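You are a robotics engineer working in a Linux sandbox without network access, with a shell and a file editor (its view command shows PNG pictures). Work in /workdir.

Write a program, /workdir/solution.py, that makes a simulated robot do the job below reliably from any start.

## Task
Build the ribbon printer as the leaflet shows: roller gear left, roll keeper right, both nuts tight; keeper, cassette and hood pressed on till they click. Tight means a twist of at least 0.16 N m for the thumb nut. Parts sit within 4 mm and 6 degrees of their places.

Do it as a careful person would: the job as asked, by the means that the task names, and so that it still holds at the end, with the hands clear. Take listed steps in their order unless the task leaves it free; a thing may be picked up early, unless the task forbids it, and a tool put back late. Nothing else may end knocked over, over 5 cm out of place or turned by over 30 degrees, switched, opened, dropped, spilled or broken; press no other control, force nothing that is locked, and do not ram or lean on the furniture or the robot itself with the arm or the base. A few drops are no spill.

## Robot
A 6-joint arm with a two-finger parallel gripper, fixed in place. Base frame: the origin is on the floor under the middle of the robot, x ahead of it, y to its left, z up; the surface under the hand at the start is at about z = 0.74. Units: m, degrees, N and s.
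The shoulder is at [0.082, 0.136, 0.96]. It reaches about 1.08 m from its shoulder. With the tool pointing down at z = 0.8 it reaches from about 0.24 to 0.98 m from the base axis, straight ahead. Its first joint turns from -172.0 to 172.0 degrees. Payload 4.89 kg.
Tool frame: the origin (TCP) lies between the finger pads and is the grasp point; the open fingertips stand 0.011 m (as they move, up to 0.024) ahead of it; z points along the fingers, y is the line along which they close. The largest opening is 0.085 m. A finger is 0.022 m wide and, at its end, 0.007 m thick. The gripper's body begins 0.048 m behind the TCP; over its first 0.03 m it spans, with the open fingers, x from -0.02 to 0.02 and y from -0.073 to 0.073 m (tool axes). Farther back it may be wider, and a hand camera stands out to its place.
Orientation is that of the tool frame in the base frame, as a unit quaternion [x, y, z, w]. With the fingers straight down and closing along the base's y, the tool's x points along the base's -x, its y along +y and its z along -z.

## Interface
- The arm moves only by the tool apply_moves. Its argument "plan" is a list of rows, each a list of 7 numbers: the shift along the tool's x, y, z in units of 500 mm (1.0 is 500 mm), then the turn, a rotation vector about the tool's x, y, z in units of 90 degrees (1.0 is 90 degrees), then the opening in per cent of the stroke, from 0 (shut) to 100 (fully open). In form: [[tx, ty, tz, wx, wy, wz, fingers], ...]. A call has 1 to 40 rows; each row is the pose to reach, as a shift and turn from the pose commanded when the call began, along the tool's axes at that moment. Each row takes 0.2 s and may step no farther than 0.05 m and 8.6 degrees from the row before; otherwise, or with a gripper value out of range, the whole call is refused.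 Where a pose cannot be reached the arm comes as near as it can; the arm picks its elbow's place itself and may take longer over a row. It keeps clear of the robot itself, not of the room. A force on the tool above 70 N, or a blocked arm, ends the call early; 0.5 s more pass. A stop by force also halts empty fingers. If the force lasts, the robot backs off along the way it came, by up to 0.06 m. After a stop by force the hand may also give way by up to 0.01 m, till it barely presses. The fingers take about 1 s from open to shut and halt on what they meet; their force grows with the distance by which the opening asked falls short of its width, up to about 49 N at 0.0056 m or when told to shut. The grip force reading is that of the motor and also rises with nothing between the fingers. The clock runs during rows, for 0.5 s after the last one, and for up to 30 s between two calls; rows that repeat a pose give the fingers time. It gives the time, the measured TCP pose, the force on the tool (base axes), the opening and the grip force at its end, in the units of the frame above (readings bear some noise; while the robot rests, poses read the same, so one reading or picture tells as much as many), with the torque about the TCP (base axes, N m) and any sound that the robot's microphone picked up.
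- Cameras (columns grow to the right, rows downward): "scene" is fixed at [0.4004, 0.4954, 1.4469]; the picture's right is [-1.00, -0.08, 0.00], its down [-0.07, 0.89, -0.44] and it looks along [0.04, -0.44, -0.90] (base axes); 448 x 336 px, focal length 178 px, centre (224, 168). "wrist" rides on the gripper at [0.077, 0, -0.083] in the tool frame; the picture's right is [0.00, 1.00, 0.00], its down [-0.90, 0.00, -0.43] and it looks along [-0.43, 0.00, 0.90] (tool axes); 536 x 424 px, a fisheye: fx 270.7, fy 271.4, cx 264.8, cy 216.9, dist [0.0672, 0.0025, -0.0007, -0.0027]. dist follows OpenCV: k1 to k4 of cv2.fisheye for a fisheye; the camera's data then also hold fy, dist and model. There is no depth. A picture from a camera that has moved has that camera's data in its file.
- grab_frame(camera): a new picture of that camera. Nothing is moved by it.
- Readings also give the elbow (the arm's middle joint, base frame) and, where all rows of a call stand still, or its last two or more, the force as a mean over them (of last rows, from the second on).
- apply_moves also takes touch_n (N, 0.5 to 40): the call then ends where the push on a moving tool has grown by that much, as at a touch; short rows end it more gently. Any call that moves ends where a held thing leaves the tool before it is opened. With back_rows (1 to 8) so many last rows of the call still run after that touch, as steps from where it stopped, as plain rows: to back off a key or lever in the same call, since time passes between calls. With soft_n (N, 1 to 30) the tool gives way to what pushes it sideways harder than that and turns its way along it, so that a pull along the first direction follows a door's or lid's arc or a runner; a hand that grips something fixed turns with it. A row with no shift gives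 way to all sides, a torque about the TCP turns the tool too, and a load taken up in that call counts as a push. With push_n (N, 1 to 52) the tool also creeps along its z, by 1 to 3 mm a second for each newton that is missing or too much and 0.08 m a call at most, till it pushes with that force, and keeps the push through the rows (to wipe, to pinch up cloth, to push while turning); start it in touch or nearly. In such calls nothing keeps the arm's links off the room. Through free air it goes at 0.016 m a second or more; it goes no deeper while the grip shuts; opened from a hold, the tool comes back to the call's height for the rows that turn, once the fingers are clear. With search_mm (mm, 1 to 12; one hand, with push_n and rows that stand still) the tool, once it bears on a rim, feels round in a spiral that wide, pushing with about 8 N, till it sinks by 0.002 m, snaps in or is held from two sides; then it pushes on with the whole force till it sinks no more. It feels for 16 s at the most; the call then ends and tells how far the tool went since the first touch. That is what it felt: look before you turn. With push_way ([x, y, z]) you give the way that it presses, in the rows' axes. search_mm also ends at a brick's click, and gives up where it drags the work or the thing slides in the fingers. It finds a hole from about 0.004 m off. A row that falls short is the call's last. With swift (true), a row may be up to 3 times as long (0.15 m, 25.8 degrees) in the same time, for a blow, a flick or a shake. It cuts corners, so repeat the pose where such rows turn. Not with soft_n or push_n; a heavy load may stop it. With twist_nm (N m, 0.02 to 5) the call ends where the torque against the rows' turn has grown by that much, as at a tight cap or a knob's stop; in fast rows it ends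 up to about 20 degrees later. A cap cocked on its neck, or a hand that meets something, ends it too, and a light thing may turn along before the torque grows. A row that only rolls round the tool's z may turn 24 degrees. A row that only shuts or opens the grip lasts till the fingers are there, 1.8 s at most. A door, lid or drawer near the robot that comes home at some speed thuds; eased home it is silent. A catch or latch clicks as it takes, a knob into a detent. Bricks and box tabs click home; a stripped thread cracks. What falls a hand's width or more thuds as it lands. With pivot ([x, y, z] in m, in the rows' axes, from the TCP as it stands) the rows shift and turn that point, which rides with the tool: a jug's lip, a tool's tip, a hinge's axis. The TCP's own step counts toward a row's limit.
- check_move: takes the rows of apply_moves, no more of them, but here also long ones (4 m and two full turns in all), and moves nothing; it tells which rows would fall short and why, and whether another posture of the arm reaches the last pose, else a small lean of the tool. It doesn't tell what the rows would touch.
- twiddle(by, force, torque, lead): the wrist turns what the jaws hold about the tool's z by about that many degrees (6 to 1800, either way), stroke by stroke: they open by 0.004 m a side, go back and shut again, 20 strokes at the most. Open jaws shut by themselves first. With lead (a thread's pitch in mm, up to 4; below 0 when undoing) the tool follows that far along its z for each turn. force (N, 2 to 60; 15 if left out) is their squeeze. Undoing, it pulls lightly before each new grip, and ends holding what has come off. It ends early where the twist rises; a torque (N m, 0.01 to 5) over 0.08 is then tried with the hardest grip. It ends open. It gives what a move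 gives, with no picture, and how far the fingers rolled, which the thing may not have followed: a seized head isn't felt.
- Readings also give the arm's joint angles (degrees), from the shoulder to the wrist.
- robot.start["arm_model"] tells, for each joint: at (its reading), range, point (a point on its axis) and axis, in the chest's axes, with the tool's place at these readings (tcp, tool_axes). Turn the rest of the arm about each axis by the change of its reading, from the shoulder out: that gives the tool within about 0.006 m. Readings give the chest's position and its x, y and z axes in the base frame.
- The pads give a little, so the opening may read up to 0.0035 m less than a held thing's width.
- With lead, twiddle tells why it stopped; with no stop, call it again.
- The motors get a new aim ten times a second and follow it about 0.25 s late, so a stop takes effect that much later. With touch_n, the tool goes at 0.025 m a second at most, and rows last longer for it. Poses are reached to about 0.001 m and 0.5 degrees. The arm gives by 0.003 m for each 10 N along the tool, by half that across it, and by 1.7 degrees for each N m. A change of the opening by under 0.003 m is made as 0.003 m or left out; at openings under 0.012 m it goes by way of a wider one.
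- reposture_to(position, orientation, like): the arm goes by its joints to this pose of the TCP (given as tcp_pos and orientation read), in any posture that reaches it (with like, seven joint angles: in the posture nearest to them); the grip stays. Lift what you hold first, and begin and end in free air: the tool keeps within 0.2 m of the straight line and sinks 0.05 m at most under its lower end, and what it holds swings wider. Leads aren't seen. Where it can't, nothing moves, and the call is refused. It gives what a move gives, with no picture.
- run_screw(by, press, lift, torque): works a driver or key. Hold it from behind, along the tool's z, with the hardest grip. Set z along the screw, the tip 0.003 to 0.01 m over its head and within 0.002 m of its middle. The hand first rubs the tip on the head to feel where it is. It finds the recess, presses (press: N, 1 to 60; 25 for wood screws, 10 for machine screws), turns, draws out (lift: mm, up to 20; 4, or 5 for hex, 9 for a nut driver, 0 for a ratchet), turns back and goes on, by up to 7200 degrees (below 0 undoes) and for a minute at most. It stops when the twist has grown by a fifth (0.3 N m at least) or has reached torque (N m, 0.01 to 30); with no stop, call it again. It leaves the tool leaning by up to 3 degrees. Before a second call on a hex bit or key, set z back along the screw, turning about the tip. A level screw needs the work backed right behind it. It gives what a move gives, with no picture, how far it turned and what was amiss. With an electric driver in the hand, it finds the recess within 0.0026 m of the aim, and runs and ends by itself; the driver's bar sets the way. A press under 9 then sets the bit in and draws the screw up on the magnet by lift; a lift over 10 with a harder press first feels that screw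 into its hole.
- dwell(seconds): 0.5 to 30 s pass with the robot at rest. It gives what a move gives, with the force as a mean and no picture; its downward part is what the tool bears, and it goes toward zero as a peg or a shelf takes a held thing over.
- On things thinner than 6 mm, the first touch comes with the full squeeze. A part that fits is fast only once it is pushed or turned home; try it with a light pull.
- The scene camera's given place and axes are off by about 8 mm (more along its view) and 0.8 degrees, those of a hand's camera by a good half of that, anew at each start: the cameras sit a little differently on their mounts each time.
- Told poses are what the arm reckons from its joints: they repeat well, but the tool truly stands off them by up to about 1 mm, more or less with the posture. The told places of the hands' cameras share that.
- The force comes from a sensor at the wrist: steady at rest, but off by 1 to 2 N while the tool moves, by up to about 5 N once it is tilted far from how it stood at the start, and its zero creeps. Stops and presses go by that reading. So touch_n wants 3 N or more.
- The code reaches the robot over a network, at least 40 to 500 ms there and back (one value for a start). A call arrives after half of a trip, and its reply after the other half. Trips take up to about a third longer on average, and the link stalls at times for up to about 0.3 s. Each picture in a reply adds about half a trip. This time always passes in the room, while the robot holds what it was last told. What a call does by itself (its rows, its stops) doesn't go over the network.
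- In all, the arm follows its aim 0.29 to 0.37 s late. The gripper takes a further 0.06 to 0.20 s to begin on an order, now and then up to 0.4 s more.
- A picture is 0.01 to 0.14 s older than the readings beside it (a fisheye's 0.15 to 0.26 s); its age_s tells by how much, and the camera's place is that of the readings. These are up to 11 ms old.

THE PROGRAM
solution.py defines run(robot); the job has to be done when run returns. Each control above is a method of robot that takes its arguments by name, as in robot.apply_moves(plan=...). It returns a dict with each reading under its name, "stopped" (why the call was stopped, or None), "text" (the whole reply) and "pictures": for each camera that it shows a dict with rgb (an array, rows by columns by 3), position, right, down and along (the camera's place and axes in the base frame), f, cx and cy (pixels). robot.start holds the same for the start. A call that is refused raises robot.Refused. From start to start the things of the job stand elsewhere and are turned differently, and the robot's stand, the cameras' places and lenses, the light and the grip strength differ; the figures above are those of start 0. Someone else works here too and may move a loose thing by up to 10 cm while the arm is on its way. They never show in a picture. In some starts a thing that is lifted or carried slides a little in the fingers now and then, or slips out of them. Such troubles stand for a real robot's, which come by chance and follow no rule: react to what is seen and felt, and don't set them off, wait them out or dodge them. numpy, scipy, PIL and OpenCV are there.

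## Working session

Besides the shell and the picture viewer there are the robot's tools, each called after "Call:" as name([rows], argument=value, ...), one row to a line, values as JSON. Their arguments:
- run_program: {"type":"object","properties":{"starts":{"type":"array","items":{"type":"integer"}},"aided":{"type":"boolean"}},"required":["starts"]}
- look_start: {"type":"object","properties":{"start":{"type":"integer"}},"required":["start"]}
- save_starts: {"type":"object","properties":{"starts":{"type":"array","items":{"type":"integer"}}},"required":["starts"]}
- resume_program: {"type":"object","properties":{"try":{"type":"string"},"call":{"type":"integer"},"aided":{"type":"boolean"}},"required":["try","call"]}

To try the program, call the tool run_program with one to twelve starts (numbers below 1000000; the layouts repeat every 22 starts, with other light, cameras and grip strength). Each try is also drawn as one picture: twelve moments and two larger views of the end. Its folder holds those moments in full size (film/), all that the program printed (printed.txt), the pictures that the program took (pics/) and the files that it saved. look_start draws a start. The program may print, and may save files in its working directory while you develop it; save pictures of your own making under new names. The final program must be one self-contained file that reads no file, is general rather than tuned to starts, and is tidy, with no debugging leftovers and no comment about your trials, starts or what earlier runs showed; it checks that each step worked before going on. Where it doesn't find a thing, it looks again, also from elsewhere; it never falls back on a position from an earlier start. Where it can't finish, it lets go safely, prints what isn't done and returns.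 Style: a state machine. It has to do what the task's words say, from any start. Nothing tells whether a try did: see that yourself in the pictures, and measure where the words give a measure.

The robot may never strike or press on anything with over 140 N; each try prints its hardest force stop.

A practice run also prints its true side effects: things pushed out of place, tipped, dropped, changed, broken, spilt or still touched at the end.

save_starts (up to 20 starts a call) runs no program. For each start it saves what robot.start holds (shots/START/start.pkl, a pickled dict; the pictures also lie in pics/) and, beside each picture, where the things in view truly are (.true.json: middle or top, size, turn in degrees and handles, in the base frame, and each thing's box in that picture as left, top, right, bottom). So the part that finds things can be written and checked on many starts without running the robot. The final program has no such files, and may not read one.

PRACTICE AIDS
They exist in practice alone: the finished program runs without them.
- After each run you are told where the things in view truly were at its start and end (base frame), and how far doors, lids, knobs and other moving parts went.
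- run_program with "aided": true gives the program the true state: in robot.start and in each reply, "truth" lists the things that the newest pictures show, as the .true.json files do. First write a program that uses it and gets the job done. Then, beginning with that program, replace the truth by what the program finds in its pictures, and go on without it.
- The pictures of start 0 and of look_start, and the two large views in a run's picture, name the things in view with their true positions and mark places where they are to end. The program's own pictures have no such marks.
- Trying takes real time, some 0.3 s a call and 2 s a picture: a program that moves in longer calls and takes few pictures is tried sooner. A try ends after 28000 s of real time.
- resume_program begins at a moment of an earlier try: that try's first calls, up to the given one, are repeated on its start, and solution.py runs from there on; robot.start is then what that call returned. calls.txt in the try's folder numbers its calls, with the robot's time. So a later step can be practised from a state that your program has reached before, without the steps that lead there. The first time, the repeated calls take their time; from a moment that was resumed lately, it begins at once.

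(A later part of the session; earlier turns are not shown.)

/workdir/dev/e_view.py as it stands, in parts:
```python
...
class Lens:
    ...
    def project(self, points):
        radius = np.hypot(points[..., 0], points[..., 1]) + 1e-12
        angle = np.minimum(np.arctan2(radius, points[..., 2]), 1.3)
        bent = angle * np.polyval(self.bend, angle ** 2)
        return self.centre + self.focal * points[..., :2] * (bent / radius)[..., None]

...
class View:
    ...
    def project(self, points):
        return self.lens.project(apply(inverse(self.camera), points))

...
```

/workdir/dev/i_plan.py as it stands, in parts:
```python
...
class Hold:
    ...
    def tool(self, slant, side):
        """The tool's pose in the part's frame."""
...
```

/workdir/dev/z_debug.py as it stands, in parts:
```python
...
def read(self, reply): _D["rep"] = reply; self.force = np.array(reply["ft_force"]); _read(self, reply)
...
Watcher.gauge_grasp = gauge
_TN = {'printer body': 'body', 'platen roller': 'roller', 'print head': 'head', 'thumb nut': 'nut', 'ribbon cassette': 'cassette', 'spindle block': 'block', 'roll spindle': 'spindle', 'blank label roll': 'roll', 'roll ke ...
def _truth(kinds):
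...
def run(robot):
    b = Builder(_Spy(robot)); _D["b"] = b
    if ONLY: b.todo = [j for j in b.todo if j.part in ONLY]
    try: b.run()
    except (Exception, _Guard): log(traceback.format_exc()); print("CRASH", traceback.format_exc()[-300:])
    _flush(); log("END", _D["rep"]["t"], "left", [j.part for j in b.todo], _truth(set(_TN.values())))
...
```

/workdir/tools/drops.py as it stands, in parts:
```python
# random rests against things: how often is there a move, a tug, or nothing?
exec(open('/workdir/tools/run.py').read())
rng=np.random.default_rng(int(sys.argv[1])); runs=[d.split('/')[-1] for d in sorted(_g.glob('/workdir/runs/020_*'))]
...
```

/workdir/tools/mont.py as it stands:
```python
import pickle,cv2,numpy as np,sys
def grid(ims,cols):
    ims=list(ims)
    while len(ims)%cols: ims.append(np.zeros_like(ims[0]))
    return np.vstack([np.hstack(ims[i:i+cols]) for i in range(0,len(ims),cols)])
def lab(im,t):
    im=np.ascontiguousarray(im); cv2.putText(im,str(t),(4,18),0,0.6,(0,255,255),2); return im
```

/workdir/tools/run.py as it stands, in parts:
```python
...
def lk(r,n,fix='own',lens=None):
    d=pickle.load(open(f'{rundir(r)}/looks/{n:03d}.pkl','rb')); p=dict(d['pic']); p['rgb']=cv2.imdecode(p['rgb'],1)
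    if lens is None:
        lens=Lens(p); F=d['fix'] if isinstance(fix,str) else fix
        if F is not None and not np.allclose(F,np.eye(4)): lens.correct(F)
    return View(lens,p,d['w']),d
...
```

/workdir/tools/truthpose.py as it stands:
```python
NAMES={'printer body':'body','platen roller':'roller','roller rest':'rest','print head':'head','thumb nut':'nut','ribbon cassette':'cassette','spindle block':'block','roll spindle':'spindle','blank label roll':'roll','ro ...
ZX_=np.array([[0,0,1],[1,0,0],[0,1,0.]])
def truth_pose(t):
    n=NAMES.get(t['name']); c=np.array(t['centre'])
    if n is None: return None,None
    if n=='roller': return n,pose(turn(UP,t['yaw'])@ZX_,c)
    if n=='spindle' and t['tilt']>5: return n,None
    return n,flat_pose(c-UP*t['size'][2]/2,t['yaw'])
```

View /workdir/out/a.png

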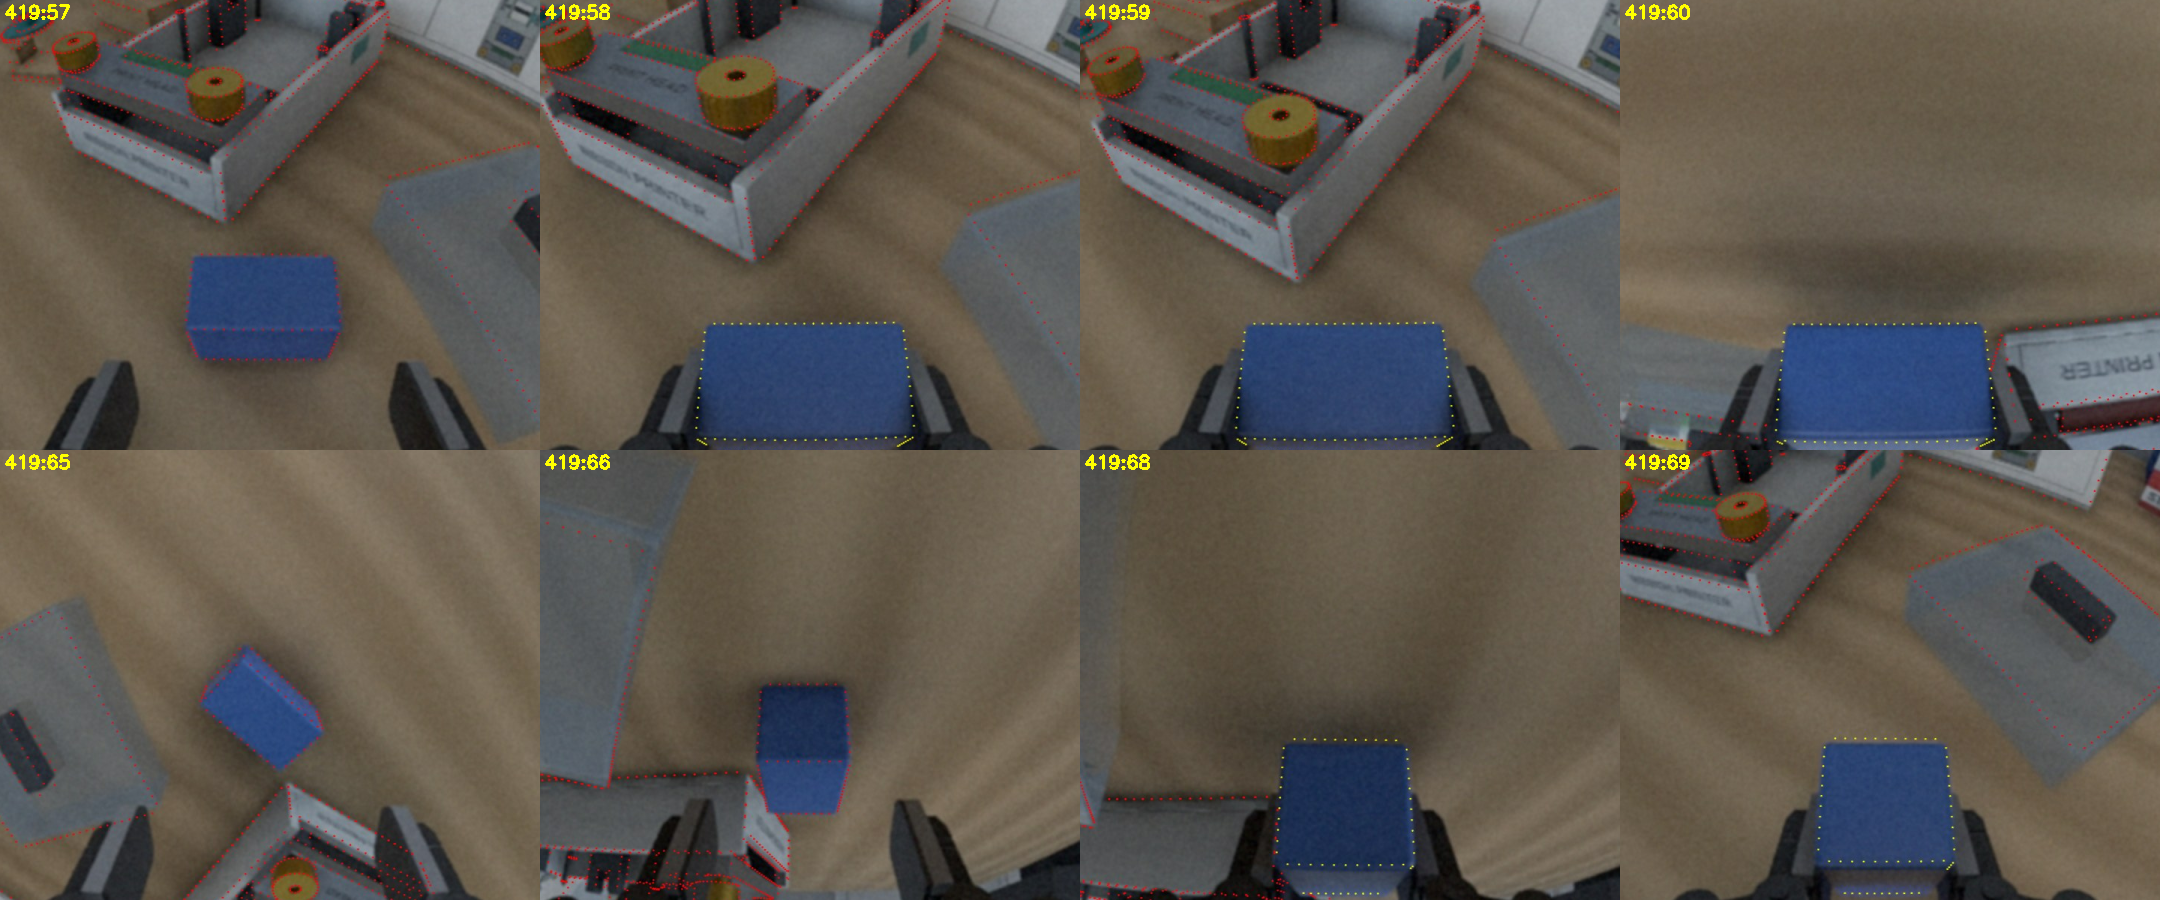

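```bash
cd /workdir; cat > /tmp/a.py <<'E'
exec(open('/workdir/tools/run.py').read())
ims=[]
for n in (48,54,55,56,61,63,64,65,72,73,74,81,83,88,90,91,118,120,127,129,136):
    v,d=lk('032_start419',n); t=[x for x in d['truth'] if x['name']=='ribbon cassette']
    t=t[0] if t else dict(centre=v.tool[:3,3],tilt='?',yaw=0)
    c=v.project(np.array(t['centre'])); x,y=int(np.clip(c[0]-75,0,386)),int(np.clip(c[1]-75,0,274))
    im=np.clip(255*(np.maximum(v.rgb,0)/160.)**0.8,0,255).astype(np.uint8)[y:y+150,x:x+150,::-1]; im=cv2.resize(im,None,fx=1.7,fy=1.7,interpolation=cv2.INTER_CUBIC)
    cv2.putText(im,f"{n} tilt {t['tilt']} yaw {t['yaw']:.0f}",(4,20),0,0.6,(0,255,255),2); ims.append(im)
cv2.imwrite('/workdir/out/b.png',np.vstack([np.hstack(ims[i:i+7]) for i in range(0,21,7)]))
E
python /tmp/a.py
```

```text
(no output)
```

View /workdir/out/b.png

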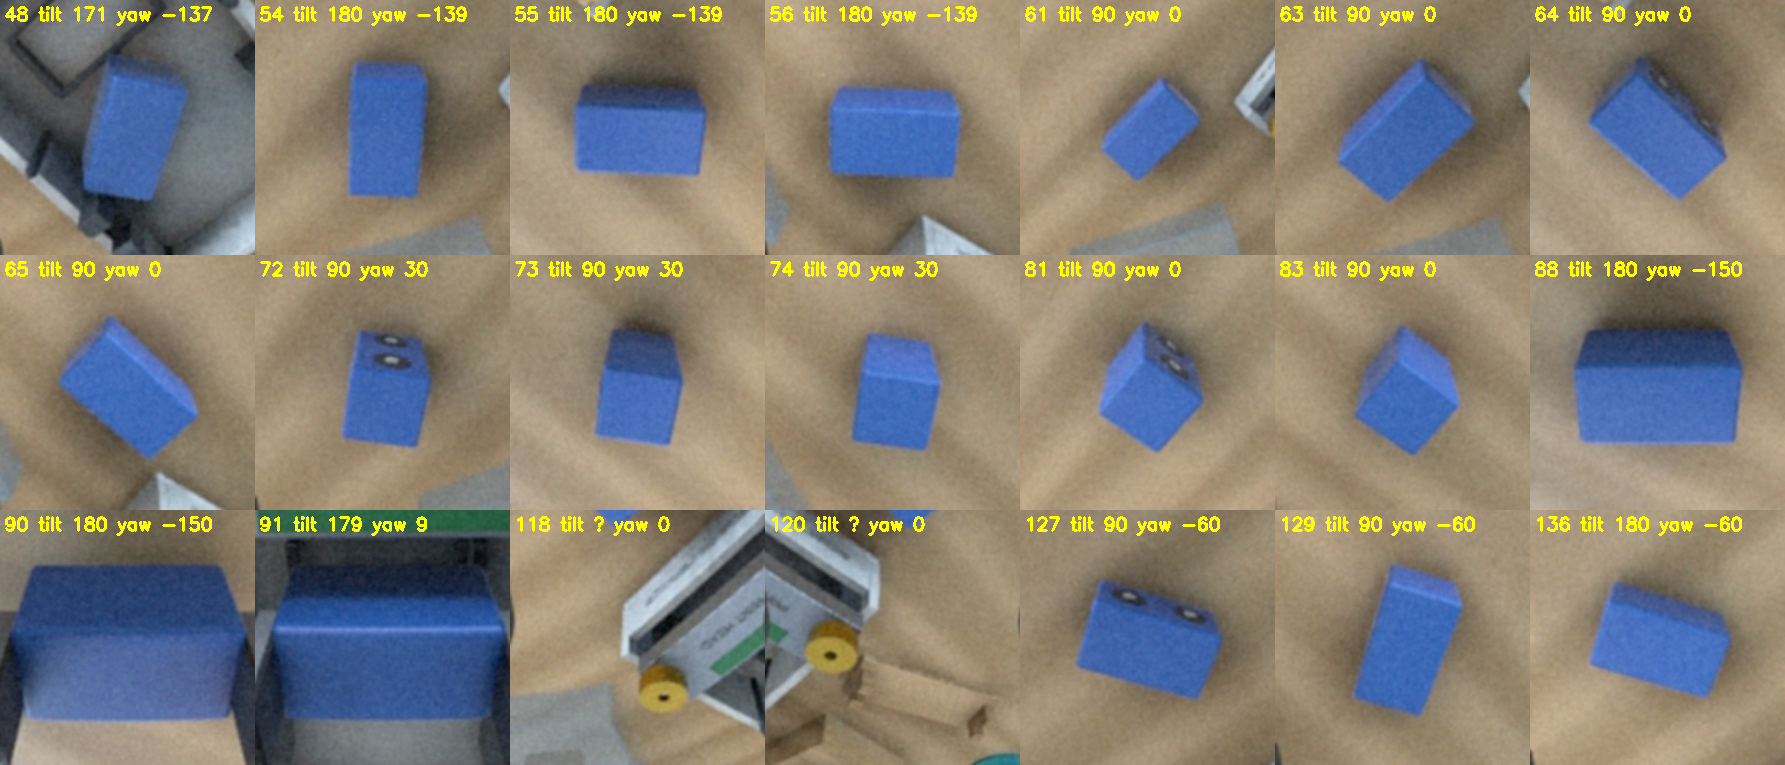

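```bash
cd /workdir; sed -n 70,144p dev/c_solid.py; grep -l "search cassette\|search head" runs/0[12]*/log.txt | while read f; do awk -v f=$(echo $f | cut -d/ -f2) '/NOTE search/{n=$3} /NOTE ex .* True/{ if ((n=="cassette"||n=="head") && $7!~/^1.00/) print f,n,$3,$5,$6,$7,$8}' $f; done | head -40
```

```text
                    spread = math.degrees(math.acos(half[0] / math.hypot(e[0], e[1])))
                    for side in (-spread, spread):
                        foot = middle + heading(bearing(e) + side) * half[0]
                        line(foot - UP * half[2], foot + UP * half[2])
                continue
            for i, j, k in ((0, 1, 2), (1, 0, 2), (2, 0, 1)):
                for sj, sk in itertools.product((-1, 1), ends if k == 2 else (-1, 1)):
                    if sj * e[j] > half[j] or sk * e[k] > half[k]:
                        a = np.zeros(3)
                        a[i], a[j], a[k] = -1, sj, sk
                        b = a.copy()
                        b[i] = 1
                        line(middle + a * half, middle + b * half)
        return np.vstack(points), np.vstack(tangents)

    def edges(self, eye, step):
        """The edges that do show: points, tangents and the paint on their left and right."""
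        points, tangents = self.outline(eye, step)
        sight = points - eye
        across = np.cross(sight, tangents)
        size = np.linalg.norm(across, axis=1, keepdims=True)
        across *= 0.15 * MM / (size + 1e-12)
        (l1, p1, f1), (l2, p2, f2) = self.cast(eye, sight + across), self.cast(eye, sight - across)
        depth = np.linalg.norm(sight, axis=1)
        l1, l2 = np.minimum(l1, 9.0), np.minimum(l2, 9.0)
        seen = ((np.maximum(l1, l2) - 1) * depth > -2 * MM) & ((np.minimum(l1, l2) - 1) * depth > -8 * MM)
        differs = (self.paints[p1] != self.paints[p2]) | (f1 != f2) | (np.abs(l1 - l2) * depth > 3 * MM)
        painted = (self.paints[p1] != "none") | (self.paints[p2] != "none")
        keep = seen & differs & painted & (size[:, 0] > 0.25 * depth)
        return points[keep], tangents[keep], self.paints[p1[keep]], self.paints[p2[keep]]

    def probes(self, eye, count):
        """Points spread over the part as seen from the eye and over a fringe round it, with their paints."""
        ahead = unit(self.centre - eye)
        longest = np.eye(3)[np.argsort(self.high - self.low)[::-1]]
        across = next(unit(np.cross(ahead, axis)) for axis in longest if abs(axis @ ahead) < 0.8)
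        axes = np.array([across, np.cross(ahead, across)])
        sight = self.corners - eye
        flat = sight @ axes.T / np.maximum(sight @ ahead, 0.02)[:, None]
        middle, half = (flat.max(axis=0) + flat.min(axis=0)) / 2, np.ptp(flat, axis=0) / 2
        step = 2 * math.sqrt(half.prod()) / count
        grid = np.stack(np.meshgrid(*[np.arange(-h - 3 * step, h + 3 * step, step) for h in half]), axis=-1)
        rays = ahead + (middle + grid.reshape(-1, 2)) @ axes
        length, piece, _ = self.cast(eye, rays)
        gap, nearest = ndimage.distance_transform_edt((piece < 0).reshape(grid.shape[:2]), return_indices=True)
        length = length.reshape(gap.shape)[tuple(nearest)].ravel()
        keep = (gap.ravel() < 3.1) & np.isfinite(length)
        return eye + rays[keep] * length[keep, None], self.paints[piece[keep]]

    def skin(self, step):
        """Points spread over the faces of all pieces."""
        points = []
        for is_round, middle, half in zip(self.round, self.middle, self.half):
            spans = [np.linspace(-1, 1, 2 + int(2 * h / step)) for h in half]
            grid = np.array(list(itertools.product(*spans)))
            grid = grid[np.abs(grid).max(axis=1) > 0.999]
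            if is_round:
                reach = np.abs(grid[:, :2]).max(axis=1) / np.maximum(np.hypot(grid[:, 0], grid[:, 1]), 1e-9)
                grid[:, :2] *= reach[:, None]
            points.append(middle + grid * half)
        points = np.vstack(points)
        return points[self.distance(points) > -1 * MM]


def box(paint, x, y, z):
    spans = np.sort([x, y, z], axis=1)
    return paint, False, spans.mean(axis=1), (spans[:, 1] - spans[:, 0]) / 2


def rod(paint, radius, z, x=0.0, y=0.0):
    return paint, True, vec(x, y, (z[0] + z[1]) / 2), vec(radius, radius, abs(z[1] - z[0]) / 2)


def spot(paint, radius, z, x=0.0, y=0.0, proud=0.05):
    return rod(paint, radius, (z - abs(proud), z + abs(proud)), x, y)
019_start136 head 56 up[0.00 0.02 -1.00] z6
022_start192 head 54 up[-0.00 1.00 -0.00] z18
022_start192 head 59 up[-0.00 1.00 -0.00] z18
022_start192 head 64 up[-0.00 1.00 -0.00] z18
022_start192 head 69 up[-0.00 1.00 -0.00] z18
022_start192 head 74 up[-0.00 1.00 -0.00] z18
022_start192 head 79 up[-0.00 1.00 -0.00] z18
022_start192 head 84 up[-0.00 1.00 -0.00] z18
022_start192 head 89 up[-0.00 1.00 -0.00] z18
022_start192 head 94 up[-0.00 1.00 -0.00] z18
023_start192 head 64 up[-0.00 0.00 -1.00] z6
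023_start192 head 73 up[1.00 -0.00 0.00] z57
```

```bash
cd /workdir && ls dev tools && wc -l dev/*.py && cat dev/k_watch.py
```

```text
dev:
a_head.py
b_kin.py
c_solid.py
d_parts.py
e_view.py
ex1.py
ex2.py
ex3.py
ex4.py
ex5.py
f_find.py
g_arm.py
h_scene.py
i_plan.py
j_jobs.py
k_watch.py
l_build.py
lib0.py
states.txt
t_drop.py
t_early.py
t_odd.py
x_arm.py
z_debug.py

tools:
ba.py
brief.sh
build.sh
data.py
dims.py
drops.py
ed.py
geo.py
held.py
lg.sh
list.py
lk.py
mk.py
mont.py
names.py
quiet.txt
run.py
sm.py
t_kin.py
t_plan.py
track.py
truthpose.py
vis.py
   103 dev/a_head.py
    76 dev/b_kin.py
   144 dev/c_solid.py
    79 dev/d_parts.py
   300 dev/e_view.py
    16 dev/ex1.py
    13 dev/ex2.py
    33 dev/ex3.py
    11 dev/ex4.py
    18 dev/ex5.py
   172 dev/f_find.py
   125 dev/g_arm.py
   210 dev/h_scene.py
   224 dev/i_plan.py
    31 dev/j_jobs.py
   277 dev/k_watch.py
   422 dev/l_build.py
    38 dev/lib0.py
    19 dev/t_drop.py
    20 dev/t_early.py
    36 dev/t_odd.py
    52 dev/x_arm.py
   120 dev/z_debug.py
  2539 total


# ---------------------------------------------------------------- keeping track of things

THINGS = ("body", "roller", "head", "nut 1", "nut 2", "cassette", "spindle", "roll", "keeper", "hood", "block")
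CERTAIN, SURE, FAIR, LIKELY, FAINT = 0.6, 0.45, 0.38, 0.3, 0.2
LOOKING = 0.07


class Watcher:
    """Moves the hand about the table and keeps the scene up to date from its camera."""

    def __init__(self, robot):
        self.arm = Arm(robot)
        self.scene = Scene(self.arm.model, 0.74)
        self.planner = Planner(self.scene)
        self.front = table_bearing(robot.start["pictures"]["scene"], vec(*self.arm.model.base[:2], self.scene.table))
        self.held = self.grasp = self.first_grasp = self.first_down = self.illusion = None
        self.lost, self.barren = {}, collections.defaultdict(list)

    # Getting about

    @property
    def load(self):
        return None if self.held is None else apply(self.grasp, skin_of(kind_of(self.held)))

    def go(self, goal, opening=None):
        """Travels to a tool pose along a clear way and comes to rest there."""
        arm = self.arm
        path = self.scene.route(arm.tool, goal, max(arm.opening, opening or 0), self.load)
        if path is None:
            raise Trouble("there is no clear way for the hand")
        arm.asked = arm.asked if opening is None else opening
        if not arm.follow(path + [goal] * 3):
            raise Trouble(f"the arm was stopped on its way ({arm.stopped})")

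    def viewpoints(self, point, height=0.115):
        return self.planner.viewpoints(point, LOOKING if self.held is None else self.arm.opening, self.load, height)

    def look_at(self, point, skip=0, height=0.115):
        """A picture of this point from above; skipping the handiest viewpoints gives another side."""
        choices = self.viewpoints(point, height)
        if not choices:
            raise Trouble("there is no place to look from")
        self.go(choices[skip % len(choices)][1], LOOKING if self.held is None else None)
        return self.arm.look()

    def touch_table(self):
        """Feels for the table's height at a bare spot."""
        arm, scene = self.arm, self.scene
        for spot in scene.open_spots(0.035, scene.middle("body")):
            tool = pose(tool_down(bearing(spot - arm.model.base) + 180), spot + UP * (fingertip(0) + 0.025))
            if scene.room(shifted(tool, -0.02 * UP), 0.03) < 0.004:
                continue
            self.go(tool, 0.0)
            arm.look()
            touched = not arm.shift(-0.04 * UP, 0.003, touch_n=4)
            height = arm.tool[2, 3] - fingertip(0)
            arm.shift(0.04 * UP)
            if touched and abs(height - scene.table) < 0.012:
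                return height
        raise Trouble("the table wasn't felt")

    # Things on the table

    def hiding(self, view, name):
        """All that may hide the named thing in this picture."""
        carried = [] if self.held in (name, None) else [(shape_of(self.held), view.tool @ self.grasp)]
        return self.scene.blockers(name) + carried

    def fit(self, name, views, T, spread=None):
        """A thing's pose near T as these pictures show it, and a score from 0 to 1."""
        shape, blockers = shape_of(name), self.hiding(views[-1], name)
        propped = name == "spindle" and T[2, 2] < 0.98
        free = spread or ((5, 5, 3, 4, 4, 5) if propped else (5, 5, 0.7, 0, 0, 4))
        F, support = refine(views, shape, T, free, blockers=blockers)
        likes = np.array([resemblance(view, shape, F, blockers=blockers, on_wood=False) for view in views])[..., 0]
        if spread is None and not propped:
            F[2, 3] = T[2, 3]
        return F, support * np.average(likes[:, 0], weights=likes[:, 1] + 1e-6)

    def sightings(self, name, view, near, within):
        """Where the picture may show this thing, and not its twin or a known likeness, the likeliest first."""
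        scene = self.scene
        twins = [scene.middle(other) for other in scene.poses if other != name and kind_of(other) == kind_of(name)]
        twins += self.barren[name]
        hints = []
        if name == "block" and "spindle" in scene.poses and scene.poses["spindle"][2, 2] > 0.98:
            hints = [vec(*scene.middle("spindle")[:2], scene.table)]
        found = sightings(view, kind_of(name), scene.table, near, within, self.hiding(view, name), hints)
        return sorted([(score, T) for score, T in found
                       if all(np.linalg.norm(apply(T, shape_of(name).centre) - twin) > 0.018 for twin in twins)],
                      key=lambda f: -f[0])

    def relocate(self, name, view, within=0.15):
        """Updates where a thing is from this picture; tells whether it was found there."""
        scene = self.scene
        T, score = self.fit(name, [view], scene.poses[name])
        found = score > SURE or (score > FAINT and apart(T, scene.poses[name])[0] < 2.5 * MM)
        if score < CERTAIN and within and name not in scene.bases:
            for rival, there in self.sightings(name, view, scene.middle(name), within)[:1]:
                if rival > max(FAIR, score + 0.1 * found):
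                    T, found = there, True
        if found:
            scene.move(name, T)
        return found

    def glance(self, view, name, doubt=0.15):
        """Looks afresh for any other loose thing that scores under the doubt at its place in this picture."""
        scene = self.scene
        for other in [other for other in THINGS if other in scene.poses and other not in (name, *scene.bases)]:
            if not best_views([view], scene.middle(other)) or np.linalg.norm(view.eye - scene.middle(other)) > 0.35:
                continue
            score = self.fit(other, [view], scene.poses[other])[1]
            if score < doubt:
                for rival, T in self.sightings(other, view, scene.middle(other), 0.12)[:1]:
                    if rival > max(SURE, score + 0.2):
                        scene.move(other, T)

    def tumbled_fits(self, name, views, point):
        """Poses of any kind near this point, each with its score: for a part that may have fallen."""
        scene, fits = self.scene, []
        for middle in scene.blobs(views, name, point, 0.06, 1):
            for guess in any_poses(views, kind_of(name), middle, self.hiding(views[-1], name)):
                T, score = self.fit(name, views, guess, (4, 4, 4, 10, 10, 10))
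                skin = apply(T, skin_of(kind_of(name)))
                sunk = -np.percentile(np.minimum(scene.gaps(skin, (name,)), skin[:, 2] - scene.table), 5)
                fits.append((T, score - 0.04 - max(0.0, sunk - 2 * MM) / 0.02))
        return fits

    def examine(self, name, point):
        """Looks closely at a place, from several sides unless one leaves no doubt; notes the thing if it is there."""
        may_tumble = name in self.lost and kind_of(name) in RESTS
        views, found = [], []
        if not self.viewpoints(point):
            self.barren[name].append(point)
            return False
        for skip in (0, 3, 4)[:2 + may_tumble]:
            views.append(self.look_at(point, skip))
            found += self.sightings(name, views[-1], point, 0.07)[:2]
            if name != "spindle" and not may_tumble and found and found[0][0] > CERTAIN:
                break
        guesses = [T for _, T in found] + ([self.scene.poses[name]] if name in self.scene.poses else [])
        T, score = max((self.fit(name, views, T) for T in guesses), key=lambda f: f[1], default=(None, 0))
        if may_tumble:
            rival, better = max(self.tumbled_fits(name, views, point), key=lambda f: f[1], default=(None, 0))
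            if better > score:
                distance, angle = (1, 0) if T is None else apart(nearest_alike(name, rival, T), T)
                T, score = T if distance < 3 * MM and angle < 6 else rival, better
        if score < (LIKELY if may_tumble else FAIR):
            if score < FAINT:
                self.barren[name].append(point)
            return False
        self.scene.move(name, T)
        self.lost.pop(name, None)
        self.barren.pop(name, None)
        return True

    def sweep(self, names, radius):
        """Pans over the table until it has shown these things; notes them and gives the pictures and the scores."""
        scene, base = self.scene, self.arm.model.base * (1, 1, 0)
        views, scores = [], dict.fromkeys(names, 0.0)
        first = np.clip(bearing(self.arm.tool[:3, 3] - base), self.front - 15, self.front + 15)

        def look(angle):
            tool = pose(tool_down(angle + 180), base + heading(angle) * radius + UP * (scene.table + 0.33))
            self.go(tool, FULL_OPENING if self.held is None else None)
            views.append(self.arm.look())
            for name in sorted((name for name in names if scores[name] < CERTAIN), key=scores.get):
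                for score, T in self.sightings(name, views[-1], views[-1].eye, 0.55)[:1]:
                    if score > max(scores[name], LIKELY):
                        scores[name] = score
                        scene.move(name, T)
            return views[-1]

        def table_ahead(view, angle, way):
            fan = np.array([np.outer(np.arange(0.45, 1.0, 0.02), heading(angle + way * more)) for more in (14, 24, 34)])
            pixels = view.project(base + UP * scene.table + fan)
            return ((view.sample("wood", pixels) > 0.4) & view.shows(pixels)).sum()

        middle = look(first)
        for way in sorted((1, -1), key=lambda w: -table_ahead(middle, first, w)):
            view = middle
            for angle in first + way * 22 * np.arange(1, 6):
                body_ahead = "body" in names and "body" in scene.poses \
                    and way * wrap(bearing(scene.middle("body") - base) - angle) > -24
                if abs(angle) > 140 or table_ahead(view, angle - way * 22, way) < 5 \
                        or (min(scores.values()) > SURE and not body_ahead):
                    break
                view = look(angle)
        return views, scores

    def lose(self, name):
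        """Notes that a thing has to be looked for, round the place where it was, before it is used again."""
        self.lost[name] = self.scene.middle(name) if name in self.scene.poses else None

    def search(self, name):
        """Finds a lost thing: first round its last place, then all over the table."""
        scene, place = self.scene, self.lost[name]
        place = None if place is None else vec(*place[:2], scene.table)
        if place is not None and self.viewpoints(place, 0.22):
            views = [self.look_at(place, skip, 0.22) for skip in (0, 3)]
            self.glance(views[0], name, 1.0)
            if any(self.examine(name, point) for point in self.leads(name, views, place, 0.3)):
                return
        for radius in (0.47, 0.78, 0.6):
            views = self.sweep([name], radius)[0]
            if any(self.examine(name, point) for point in self.leads(name, views, scene.middle("body"), 0.7)):
                return
        self.barren.pop(name, None)
        raise Trouble(f"the {name} wasn't found", weight=5)

    def leads(self, name, views, near, within):
        """Points at which a closer look may show the thing, the likeliest first."""
        scene = self.scene
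        seen = sorted([(score, apply(T, shape_of(name).centre)) for view in views
                       for score, T in self.sightings(name, view, near, within)], key=lambda f: -f[0])
        points = [point for score, point in seen if score > FAIR]
        points += scene.blobs(views, name, near, within) if kind_of(name) in RESTS else []
        if name in scene.poses:
            still_there = self.fit(name, views, scene.poses[name])[1] > FAINT
            points.insert(0 if still_there else len(points), scene.middle(name))
        points += [point for score, point in seen if score > FAINT]
        chosen = []
        for point in points:
            if all(np.linalg.norm((point - other)[:2]) > 0.04 for other in chosen + self.barren[name]):
                chosen.append(point)
        return chosen[:4]

    # The thing in the hand

    def fit_held(self, view, guess, wide=False):
        """How the held part seems to sit in the fingers, near this guess, and a score from 0 to about 1."""
        shape, level = shape_of(self.held), tool_axes(-UP, view.tool[:3, 1])
        spread = (3, 1, 4, 1.5, 8, 1.5) if wide else (0.7, 1, 1.5, 0.7, 1, 0.7)
        reaches = (14, 9, 5, 3) if wide else (4, 3, 2, 2)
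        T, support = refine([view], shape, view.tool @ guess, spread, level, apply(view.tool, (0, 0, 0.015)), reaches)
        return inverse(view.tool) @ T, support * (0.4 + resemblance(view, shape, T, on_wood=False)[0][0]) / 1.2

    def note_grasp(self, name, view):
        """Takes a thing out of the scene and into the hand, and learns how far its picture misleads there."""
        self.held, self.first_down = name, self.arm.downward
        self.grasp = self.first_grasp = inverse(view.tool) @ self.scene.poses[name]
        self.illusion = inverse(self.fit_held(view, self.grasp)[0]) @ self.grasp
        self.scene.remove(name)

    def note_squaring(self, name, view):
        """Notes how far the closing fingers have turned a part that they took askew."""
        T, closing = self.scene.poses[name], bearing(view.tool[:3, 1])
        middle = self.scene.middle(name)
        between = middle + view.tool[:3, 1] * (view.tool[:3, 1] @ (view.tool[:3, 3] - middle))
        askew = wrap(closing - bearing(T[:3, 1]), 180)
        guesses = [flat_pose(between, askew * share) @ shifted(T, -middle) for share in np.linspace(0, 1, 7)]
        self.scene.put(name, max((self.fit(name, [view], guess) for guess in guesses), key=lambda f: f[1])[0])

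    def gauge_grasp(self, view, settled=False):
        """Measures how the held part sits in the fingers, where it may have slid or swung; tells whether it shows.

        Once it has settled near its seat, among shadows and other edges, only a plain change is believed."""
        ways = [self.arm.downward] + [self.first_down] * (angle_between(self.arm.downward, self.first_down) > 20)
        slid = [shifted(self.first_grasp, slide * MM * vec(*way))
                for way in ways for slide in (-6, -3, 3, 6, 9, 12, 15)]
        swung = [self.fit_held(view, guess, wide=True)[0] @ self.illusion for guess in [self.first_grasp] + slid[1::2]]
        guesses = [(self.first_grasp, 0)] + [(guess, 0.05) for guess in slid] + [(guess, 0.09) for guess in swung]
        fits = [(*self.fit_held(view, guess), doubt) for guess, doubt in guesses]
        seeming, score, doubt = max(fits, key=lambda f: f[1] - f[2] * (2 if settled else 1))
        if doubt or not settled:
            self.grasp = seeming @ self.illusion
        if doubt:
            self.first_grasp = self.grasp
        return score > LIKELY


def best_views(views, point):
    """Those pictures that show the point, the one with the nearest and steepest look at it first."""
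    shown = [view for view in views if view.shows(view.project(point + plan_grid(np.zeros(3), 0.015, 0.015))).all()]
    return sorted(shown, key=lambda view: np.linalg.norm((view.eye - point) * (2, 2, 1)))
```

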